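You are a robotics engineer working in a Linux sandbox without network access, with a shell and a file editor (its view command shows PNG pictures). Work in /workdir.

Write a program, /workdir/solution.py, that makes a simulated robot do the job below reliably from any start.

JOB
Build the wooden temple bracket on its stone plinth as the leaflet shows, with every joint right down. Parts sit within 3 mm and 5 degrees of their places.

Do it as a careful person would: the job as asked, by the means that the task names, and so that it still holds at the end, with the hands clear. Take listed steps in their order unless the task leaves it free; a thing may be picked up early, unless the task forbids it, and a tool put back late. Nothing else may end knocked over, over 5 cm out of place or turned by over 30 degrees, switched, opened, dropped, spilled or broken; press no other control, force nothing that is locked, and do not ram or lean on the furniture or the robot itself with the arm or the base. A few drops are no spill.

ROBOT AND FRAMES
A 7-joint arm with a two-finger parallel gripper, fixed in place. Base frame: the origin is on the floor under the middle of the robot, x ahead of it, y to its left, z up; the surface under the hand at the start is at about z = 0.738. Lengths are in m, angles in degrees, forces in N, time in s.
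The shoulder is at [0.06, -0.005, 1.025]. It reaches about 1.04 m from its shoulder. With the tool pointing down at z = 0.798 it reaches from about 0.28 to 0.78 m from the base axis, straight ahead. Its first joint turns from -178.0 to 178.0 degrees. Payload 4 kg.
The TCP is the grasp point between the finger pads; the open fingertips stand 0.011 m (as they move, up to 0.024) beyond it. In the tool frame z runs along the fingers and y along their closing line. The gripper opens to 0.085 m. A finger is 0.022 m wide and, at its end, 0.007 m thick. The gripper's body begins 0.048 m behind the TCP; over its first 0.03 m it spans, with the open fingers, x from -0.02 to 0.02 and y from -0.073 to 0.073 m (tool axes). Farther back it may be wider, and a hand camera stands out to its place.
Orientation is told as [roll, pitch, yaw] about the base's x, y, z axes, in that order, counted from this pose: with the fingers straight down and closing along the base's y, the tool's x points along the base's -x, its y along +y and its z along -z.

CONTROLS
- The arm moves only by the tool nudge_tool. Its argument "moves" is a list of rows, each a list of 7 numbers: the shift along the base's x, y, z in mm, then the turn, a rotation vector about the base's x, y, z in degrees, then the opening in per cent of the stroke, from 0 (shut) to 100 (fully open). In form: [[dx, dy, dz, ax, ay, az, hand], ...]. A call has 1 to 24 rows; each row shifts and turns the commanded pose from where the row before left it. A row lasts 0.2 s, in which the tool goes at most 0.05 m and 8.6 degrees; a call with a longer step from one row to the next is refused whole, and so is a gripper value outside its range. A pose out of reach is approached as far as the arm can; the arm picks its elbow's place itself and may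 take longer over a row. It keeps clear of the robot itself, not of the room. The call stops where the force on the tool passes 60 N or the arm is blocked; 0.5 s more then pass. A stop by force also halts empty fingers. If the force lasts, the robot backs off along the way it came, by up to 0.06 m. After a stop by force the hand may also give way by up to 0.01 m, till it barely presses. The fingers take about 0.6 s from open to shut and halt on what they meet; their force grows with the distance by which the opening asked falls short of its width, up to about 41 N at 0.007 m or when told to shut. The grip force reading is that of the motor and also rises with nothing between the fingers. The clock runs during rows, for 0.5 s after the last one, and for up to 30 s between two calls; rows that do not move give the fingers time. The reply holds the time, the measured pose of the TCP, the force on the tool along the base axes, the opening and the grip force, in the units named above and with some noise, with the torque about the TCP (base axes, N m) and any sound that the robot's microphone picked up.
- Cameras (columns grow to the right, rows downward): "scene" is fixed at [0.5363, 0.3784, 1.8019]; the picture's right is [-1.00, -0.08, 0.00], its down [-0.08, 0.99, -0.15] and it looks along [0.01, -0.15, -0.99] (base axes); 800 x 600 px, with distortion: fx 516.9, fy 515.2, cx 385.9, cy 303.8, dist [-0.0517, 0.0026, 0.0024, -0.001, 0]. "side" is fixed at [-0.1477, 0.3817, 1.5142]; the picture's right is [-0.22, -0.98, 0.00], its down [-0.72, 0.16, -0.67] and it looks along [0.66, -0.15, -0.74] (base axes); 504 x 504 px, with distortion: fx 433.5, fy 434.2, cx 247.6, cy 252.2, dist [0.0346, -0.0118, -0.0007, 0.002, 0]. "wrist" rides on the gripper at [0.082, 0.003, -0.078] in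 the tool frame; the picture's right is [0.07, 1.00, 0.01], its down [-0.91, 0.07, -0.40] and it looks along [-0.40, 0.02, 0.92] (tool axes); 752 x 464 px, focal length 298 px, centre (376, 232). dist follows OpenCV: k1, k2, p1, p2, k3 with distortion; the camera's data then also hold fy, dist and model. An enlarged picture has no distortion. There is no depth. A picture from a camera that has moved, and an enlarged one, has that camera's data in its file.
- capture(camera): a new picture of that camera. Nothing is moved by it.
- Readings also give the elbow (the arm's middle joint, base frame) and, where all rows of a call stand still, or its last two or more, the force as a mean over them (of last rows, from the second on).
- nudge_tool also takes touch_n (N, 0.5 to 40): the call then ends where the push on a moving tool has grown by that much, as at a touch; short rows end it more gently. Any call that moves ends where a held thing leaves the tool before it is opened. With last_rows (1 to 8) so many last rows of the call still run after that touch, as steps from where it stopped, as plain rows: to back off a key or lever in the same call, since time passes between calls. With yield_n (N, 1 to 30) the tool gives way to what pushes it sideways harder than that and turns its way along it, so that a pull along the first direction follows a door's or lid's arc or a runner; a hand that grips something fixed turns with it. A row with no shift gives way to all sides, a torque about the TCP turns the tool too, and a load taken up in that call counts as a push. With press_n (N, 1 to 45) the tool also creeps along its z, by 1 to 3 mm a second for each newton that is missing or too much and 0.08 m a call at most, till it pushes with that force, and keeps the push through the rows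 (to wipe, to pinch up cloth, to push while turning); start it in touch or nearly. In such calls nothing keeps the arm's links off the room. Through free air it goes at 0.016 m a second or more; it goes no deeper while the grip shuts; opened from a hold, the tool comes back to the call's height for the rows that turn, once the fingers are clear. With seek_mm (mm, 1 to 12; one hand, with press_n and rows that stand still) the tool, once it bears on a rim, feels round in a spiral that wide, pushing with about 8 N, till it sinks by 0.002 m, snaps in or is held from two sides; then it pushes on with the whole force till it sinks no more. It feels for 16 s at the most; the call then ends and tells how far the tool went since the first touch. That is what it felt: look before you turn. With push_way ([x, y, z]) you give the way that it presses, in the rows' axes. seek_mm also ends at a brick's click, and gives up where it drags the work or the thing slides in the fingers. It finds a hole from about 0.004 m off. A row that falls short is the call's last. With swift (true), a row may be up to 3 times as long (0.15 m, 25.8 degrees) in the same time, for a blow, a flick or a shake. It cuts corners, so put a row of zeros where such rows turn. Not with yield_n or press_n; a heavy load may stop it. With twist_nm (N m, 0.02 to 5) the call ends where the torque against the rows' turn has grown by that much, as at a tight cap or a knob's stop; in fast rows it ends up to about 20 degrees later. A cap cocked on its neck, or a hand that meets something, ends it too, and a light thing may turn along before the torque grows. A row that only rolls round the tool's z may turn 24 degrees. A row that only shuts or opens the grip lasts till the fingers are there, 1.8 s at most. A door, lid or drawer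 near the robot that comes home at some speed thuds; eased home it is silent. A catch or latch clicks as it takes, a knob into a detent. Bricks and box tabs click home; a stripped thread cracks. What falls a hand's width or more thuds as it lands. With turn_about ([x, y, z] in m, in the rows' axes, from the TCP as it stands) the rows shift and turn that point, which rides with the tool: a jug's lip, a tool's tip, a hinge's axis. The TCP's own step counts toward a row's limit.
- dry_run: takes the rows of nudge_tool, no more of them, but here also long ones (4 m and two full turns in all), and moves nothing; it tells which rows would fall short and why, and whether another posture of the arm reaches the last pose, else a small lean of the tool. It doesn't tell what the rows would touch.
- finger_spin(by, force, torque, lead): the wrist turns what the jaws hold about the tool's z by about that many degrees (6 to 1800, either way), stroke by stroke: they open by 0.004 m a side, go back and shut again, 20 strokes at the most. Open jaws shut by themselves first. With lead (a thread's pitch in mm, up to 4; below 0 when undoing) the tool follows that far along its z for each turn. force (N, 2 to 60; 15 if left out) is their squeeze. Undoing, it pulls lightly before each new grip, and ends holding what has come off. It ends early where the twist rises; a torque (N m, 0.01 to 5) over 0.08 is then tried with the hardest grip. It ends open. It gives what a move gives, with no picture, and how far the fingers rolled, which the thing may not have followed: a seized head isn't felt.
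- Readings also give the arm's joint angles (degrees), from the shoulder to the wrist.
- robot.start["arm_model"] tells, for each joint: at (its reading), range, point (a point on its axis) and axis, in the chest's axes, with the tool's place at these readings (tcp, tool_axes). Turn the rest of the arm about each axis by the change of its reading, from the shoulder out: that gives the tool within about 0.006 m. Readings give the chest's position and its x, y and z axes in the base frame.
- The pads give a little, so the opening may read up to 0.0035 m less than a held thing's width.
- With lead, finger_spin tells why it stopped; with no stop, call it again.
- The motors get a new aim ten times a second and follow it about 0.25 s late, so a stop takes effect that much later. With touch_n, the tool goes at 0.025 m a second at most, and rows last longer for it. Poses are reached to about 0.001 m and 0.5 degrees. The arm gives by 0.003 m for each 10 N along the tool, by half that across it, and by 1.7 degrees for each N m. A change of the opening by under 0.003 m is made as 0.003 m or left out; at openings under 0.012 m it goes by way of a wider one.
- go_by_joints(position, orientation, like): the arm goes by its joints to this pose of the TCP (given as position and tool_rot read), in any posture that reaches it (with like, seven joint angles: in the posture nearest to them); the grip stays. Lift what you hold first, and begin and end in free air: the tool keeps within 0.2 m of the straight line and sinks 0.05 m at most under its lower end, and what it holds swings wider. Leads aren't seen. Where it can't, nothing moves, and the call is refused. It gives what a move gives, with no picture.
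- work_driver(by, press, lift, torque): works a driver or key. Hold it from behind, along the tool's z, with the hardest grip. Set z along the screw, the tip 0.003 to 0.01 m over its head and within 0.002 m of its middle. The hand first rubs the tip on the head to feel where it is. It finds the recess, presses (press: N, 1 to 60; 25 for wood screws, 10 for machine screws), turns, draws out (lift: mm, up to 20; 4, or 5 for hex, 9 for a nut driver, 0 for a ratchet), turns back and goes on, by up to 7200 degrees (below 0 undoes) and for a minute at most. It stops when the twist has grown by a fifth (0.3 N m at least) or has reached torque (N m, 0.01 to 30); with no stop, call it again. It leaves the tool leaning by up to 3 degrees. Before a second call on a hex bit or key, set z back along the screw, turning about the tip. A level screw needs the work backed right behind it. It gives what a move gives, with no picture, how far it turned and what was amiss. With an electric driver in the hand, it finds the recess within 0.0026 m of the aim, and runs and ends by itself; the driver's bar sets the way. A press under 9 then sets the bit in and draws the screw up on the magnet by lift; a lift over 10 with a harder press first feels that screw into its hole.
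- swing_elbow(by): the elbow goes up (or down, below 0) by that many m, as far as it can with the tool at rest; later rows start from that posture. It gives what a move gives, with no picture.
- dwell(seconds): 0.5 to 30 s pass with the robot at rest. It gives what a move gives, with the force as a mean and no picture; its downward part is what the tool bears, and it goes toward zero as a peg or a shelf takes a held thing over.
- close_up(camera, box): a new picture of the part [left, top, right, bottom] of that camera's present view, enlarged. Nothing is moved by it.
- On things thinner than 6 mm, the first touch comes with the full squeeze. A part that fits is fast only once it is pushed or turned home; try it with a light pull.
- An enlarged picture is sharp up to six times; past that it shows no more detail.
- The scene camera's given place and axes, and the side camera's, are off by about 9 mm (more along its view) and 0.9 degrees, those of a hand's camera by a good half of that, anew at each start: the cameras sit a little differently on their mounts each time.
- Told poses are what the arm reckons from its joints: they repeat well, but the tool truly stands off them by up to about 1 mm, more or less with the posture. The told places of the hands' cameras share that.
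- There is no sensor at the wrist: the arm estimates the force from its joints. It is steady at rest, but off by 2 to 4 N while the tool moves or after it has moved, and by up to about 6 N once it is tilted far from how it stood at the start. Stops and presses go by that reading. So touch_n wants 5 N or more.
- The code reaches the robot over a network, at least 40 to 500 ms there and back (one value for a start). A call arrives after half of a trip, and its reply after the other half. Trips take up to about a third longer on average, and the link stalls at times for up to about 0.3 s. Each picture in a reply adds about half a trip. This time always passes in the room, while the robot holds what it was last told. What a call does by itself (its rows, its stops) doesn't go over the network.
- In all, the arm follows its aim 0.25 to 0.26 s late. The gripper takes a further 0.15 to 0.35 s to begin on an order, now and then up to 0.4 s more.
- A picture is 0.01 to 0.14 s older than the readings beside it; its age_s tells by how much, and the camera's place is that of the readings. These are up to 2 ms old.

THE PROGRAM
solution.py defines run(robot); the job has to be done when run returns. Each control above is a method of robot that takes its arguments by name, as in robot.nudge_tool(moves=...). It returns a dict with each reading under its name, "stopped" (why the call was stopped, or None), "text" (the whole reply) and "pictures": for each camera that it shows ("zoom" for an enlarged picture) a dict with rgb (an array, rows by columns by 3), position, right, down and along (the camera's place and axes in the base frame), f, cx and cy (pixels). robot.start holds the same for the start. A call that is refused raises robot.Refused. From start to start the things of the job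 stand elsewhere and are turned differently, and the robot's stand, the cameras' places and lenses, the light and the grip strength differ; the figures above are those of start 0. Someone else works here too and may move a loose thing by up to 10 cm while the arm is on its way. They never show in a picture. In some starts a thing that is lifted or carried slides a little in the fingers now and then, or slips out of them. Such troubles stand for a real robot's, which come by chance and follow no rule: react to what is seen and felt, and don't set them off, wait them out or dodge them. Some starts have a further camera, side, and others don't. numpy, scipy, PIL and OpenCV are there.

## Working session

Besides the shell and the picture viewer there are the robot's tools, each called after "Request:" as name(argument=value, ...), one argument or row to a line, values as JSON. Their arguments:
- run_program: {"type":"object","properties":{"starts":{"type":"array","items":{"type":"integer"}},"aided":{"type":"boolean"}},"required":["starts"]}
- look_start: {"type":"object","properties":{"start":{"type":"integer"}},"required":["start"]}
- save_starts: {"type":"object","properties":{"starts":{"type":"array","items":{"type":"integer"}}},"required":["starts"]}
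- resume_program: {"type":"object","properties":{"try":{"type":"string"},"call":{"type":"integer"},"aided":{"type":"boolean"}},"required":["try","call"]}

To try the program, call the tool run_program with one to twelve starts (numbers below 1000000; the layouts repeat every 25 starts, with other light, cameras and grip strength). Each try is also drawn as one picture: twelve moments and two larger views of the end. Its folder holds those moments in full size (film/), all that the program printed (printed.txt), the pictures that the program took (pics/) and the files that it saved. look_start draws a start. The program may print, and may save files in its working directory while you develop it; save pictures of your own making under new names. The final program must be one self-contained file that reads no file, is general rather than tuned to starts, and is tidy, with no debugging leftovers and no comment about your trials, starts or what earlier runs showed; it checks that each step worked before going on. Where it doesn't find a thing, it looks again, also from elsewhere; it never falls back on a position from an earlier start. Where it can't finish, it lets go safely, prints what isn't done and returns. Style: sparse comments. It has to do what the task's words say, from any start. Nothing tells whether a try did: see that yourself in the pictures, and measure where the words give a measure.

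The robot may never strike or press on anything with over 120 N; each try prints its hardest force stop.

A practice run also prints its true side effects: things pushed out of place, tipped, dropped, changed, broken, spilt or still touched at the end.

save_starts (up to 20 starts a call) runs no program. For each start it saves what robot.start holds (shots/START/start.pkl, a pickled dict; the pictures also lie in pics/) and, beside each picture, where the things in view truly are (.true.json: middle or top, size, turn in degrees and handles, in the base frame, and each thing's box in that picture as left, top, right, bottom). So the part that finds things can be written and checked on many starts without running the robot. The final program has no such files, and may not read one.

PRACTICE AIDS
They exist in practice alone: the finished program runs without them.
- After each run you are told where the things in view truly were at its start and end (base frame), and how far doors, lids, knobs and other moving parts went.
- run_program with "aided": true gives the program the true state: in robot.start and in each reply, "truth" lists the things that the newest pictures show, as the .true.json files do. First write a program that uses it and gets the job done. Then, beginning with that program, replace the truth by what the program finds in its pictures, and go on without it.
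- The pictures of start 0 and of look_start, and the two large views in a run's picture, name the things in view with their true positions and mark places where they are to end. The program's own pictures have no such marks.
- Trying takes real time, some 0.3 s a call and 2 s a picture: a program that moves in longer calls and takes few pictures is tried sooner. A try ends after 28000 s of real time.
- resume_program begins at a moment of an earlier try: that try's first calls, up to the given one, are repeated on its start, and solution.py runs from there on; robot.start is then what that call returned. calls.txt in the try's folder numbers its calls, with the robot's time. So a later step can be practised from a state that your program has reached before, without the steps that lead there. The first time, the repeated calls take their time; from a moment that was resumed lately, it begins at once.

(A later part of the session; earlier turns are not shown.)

View /tmp/m1.png

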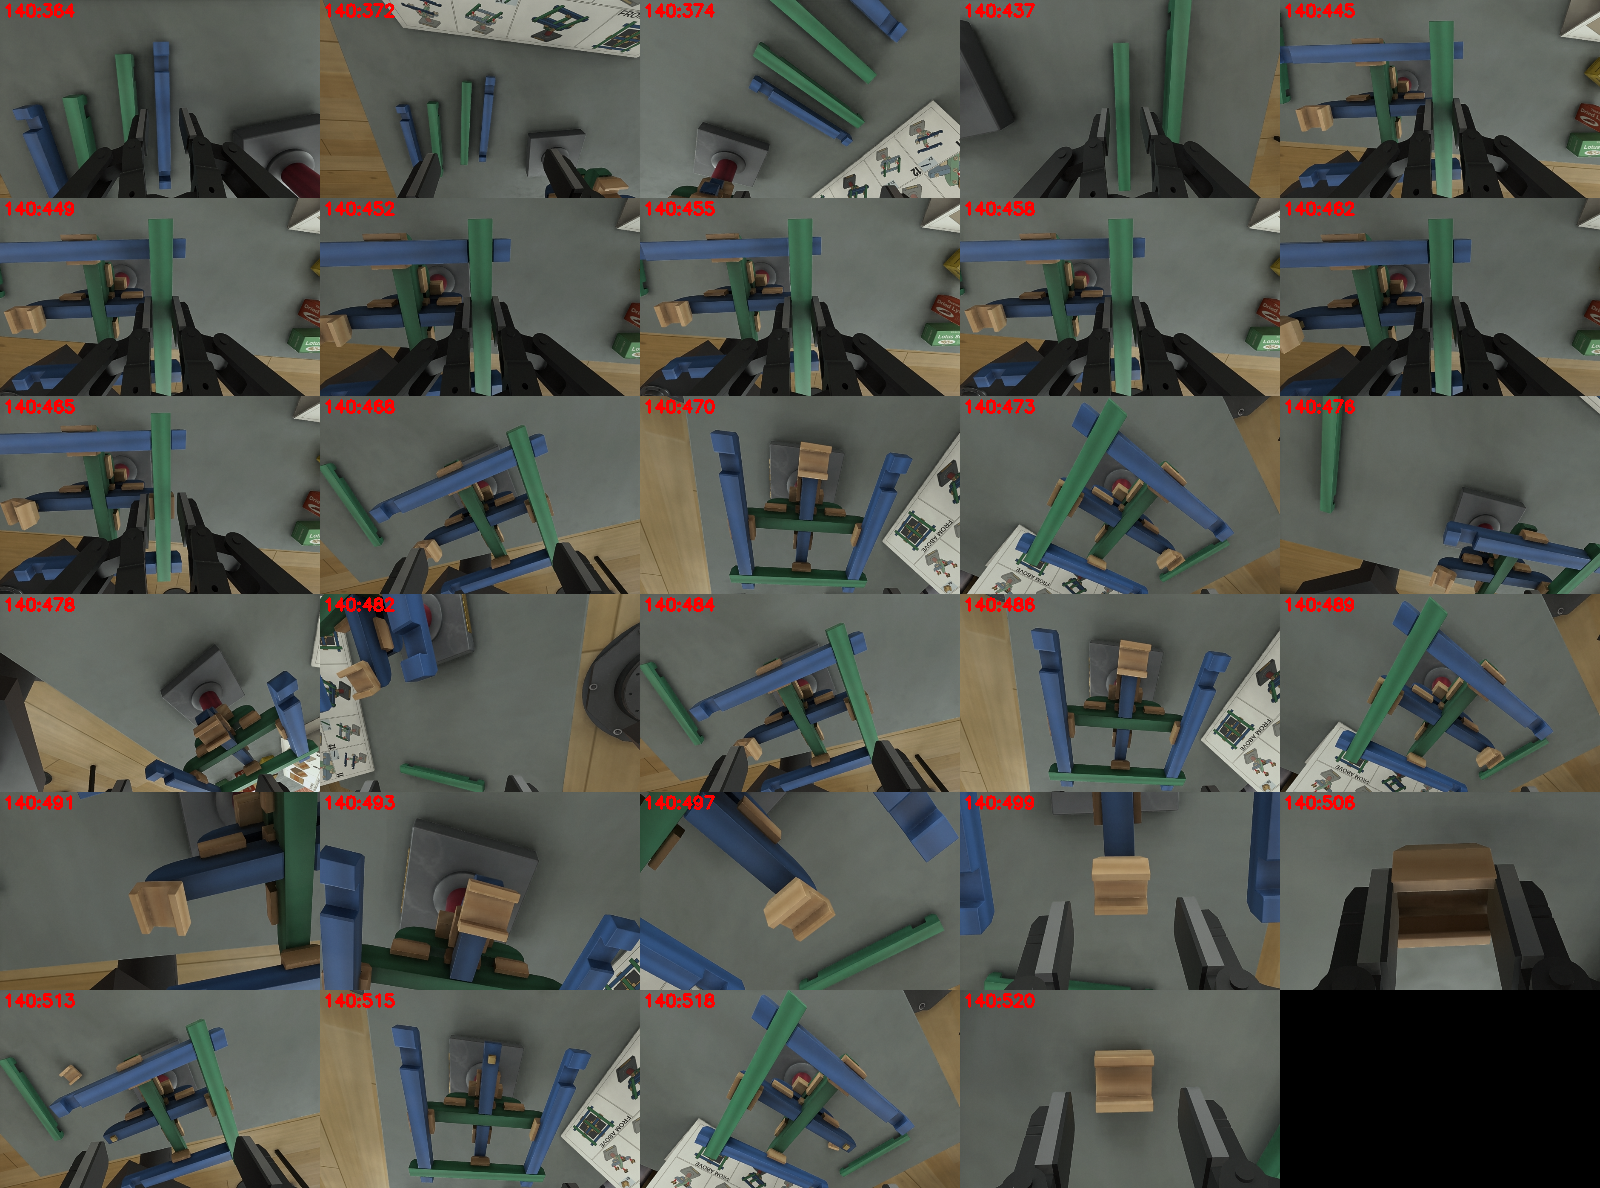

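View /tmp/m.png

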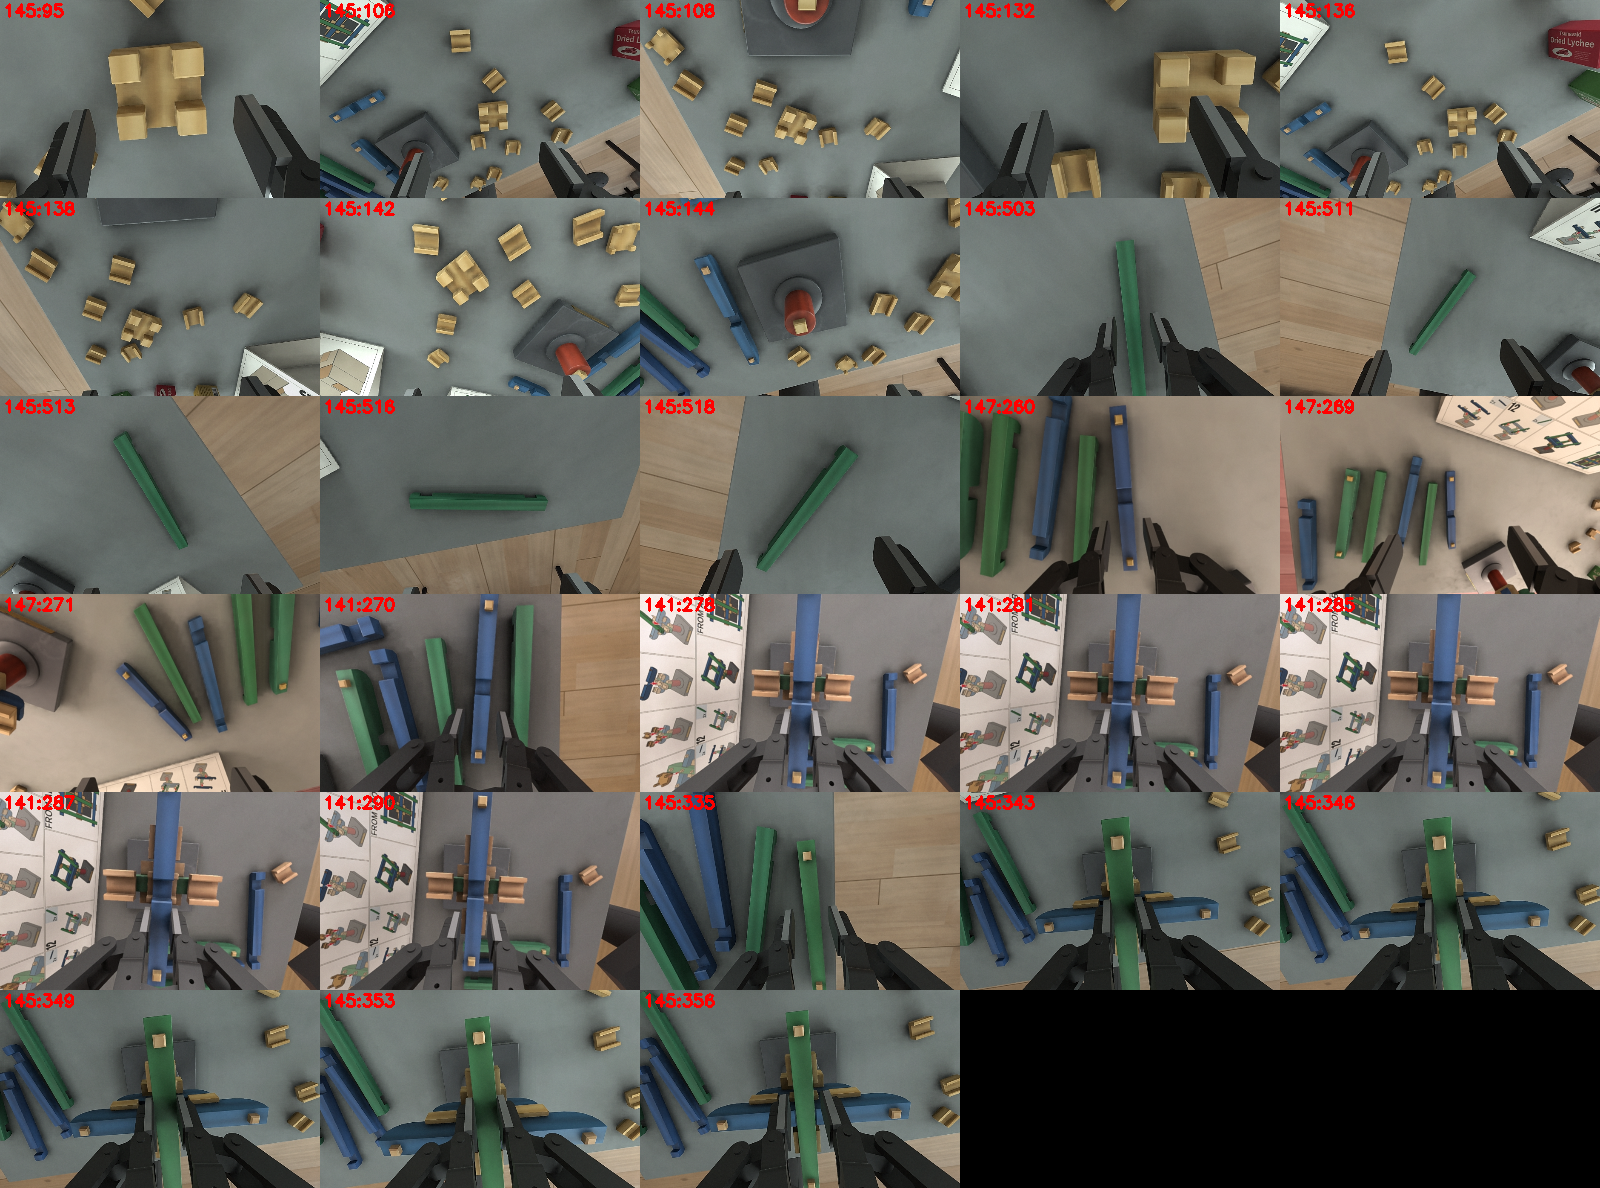

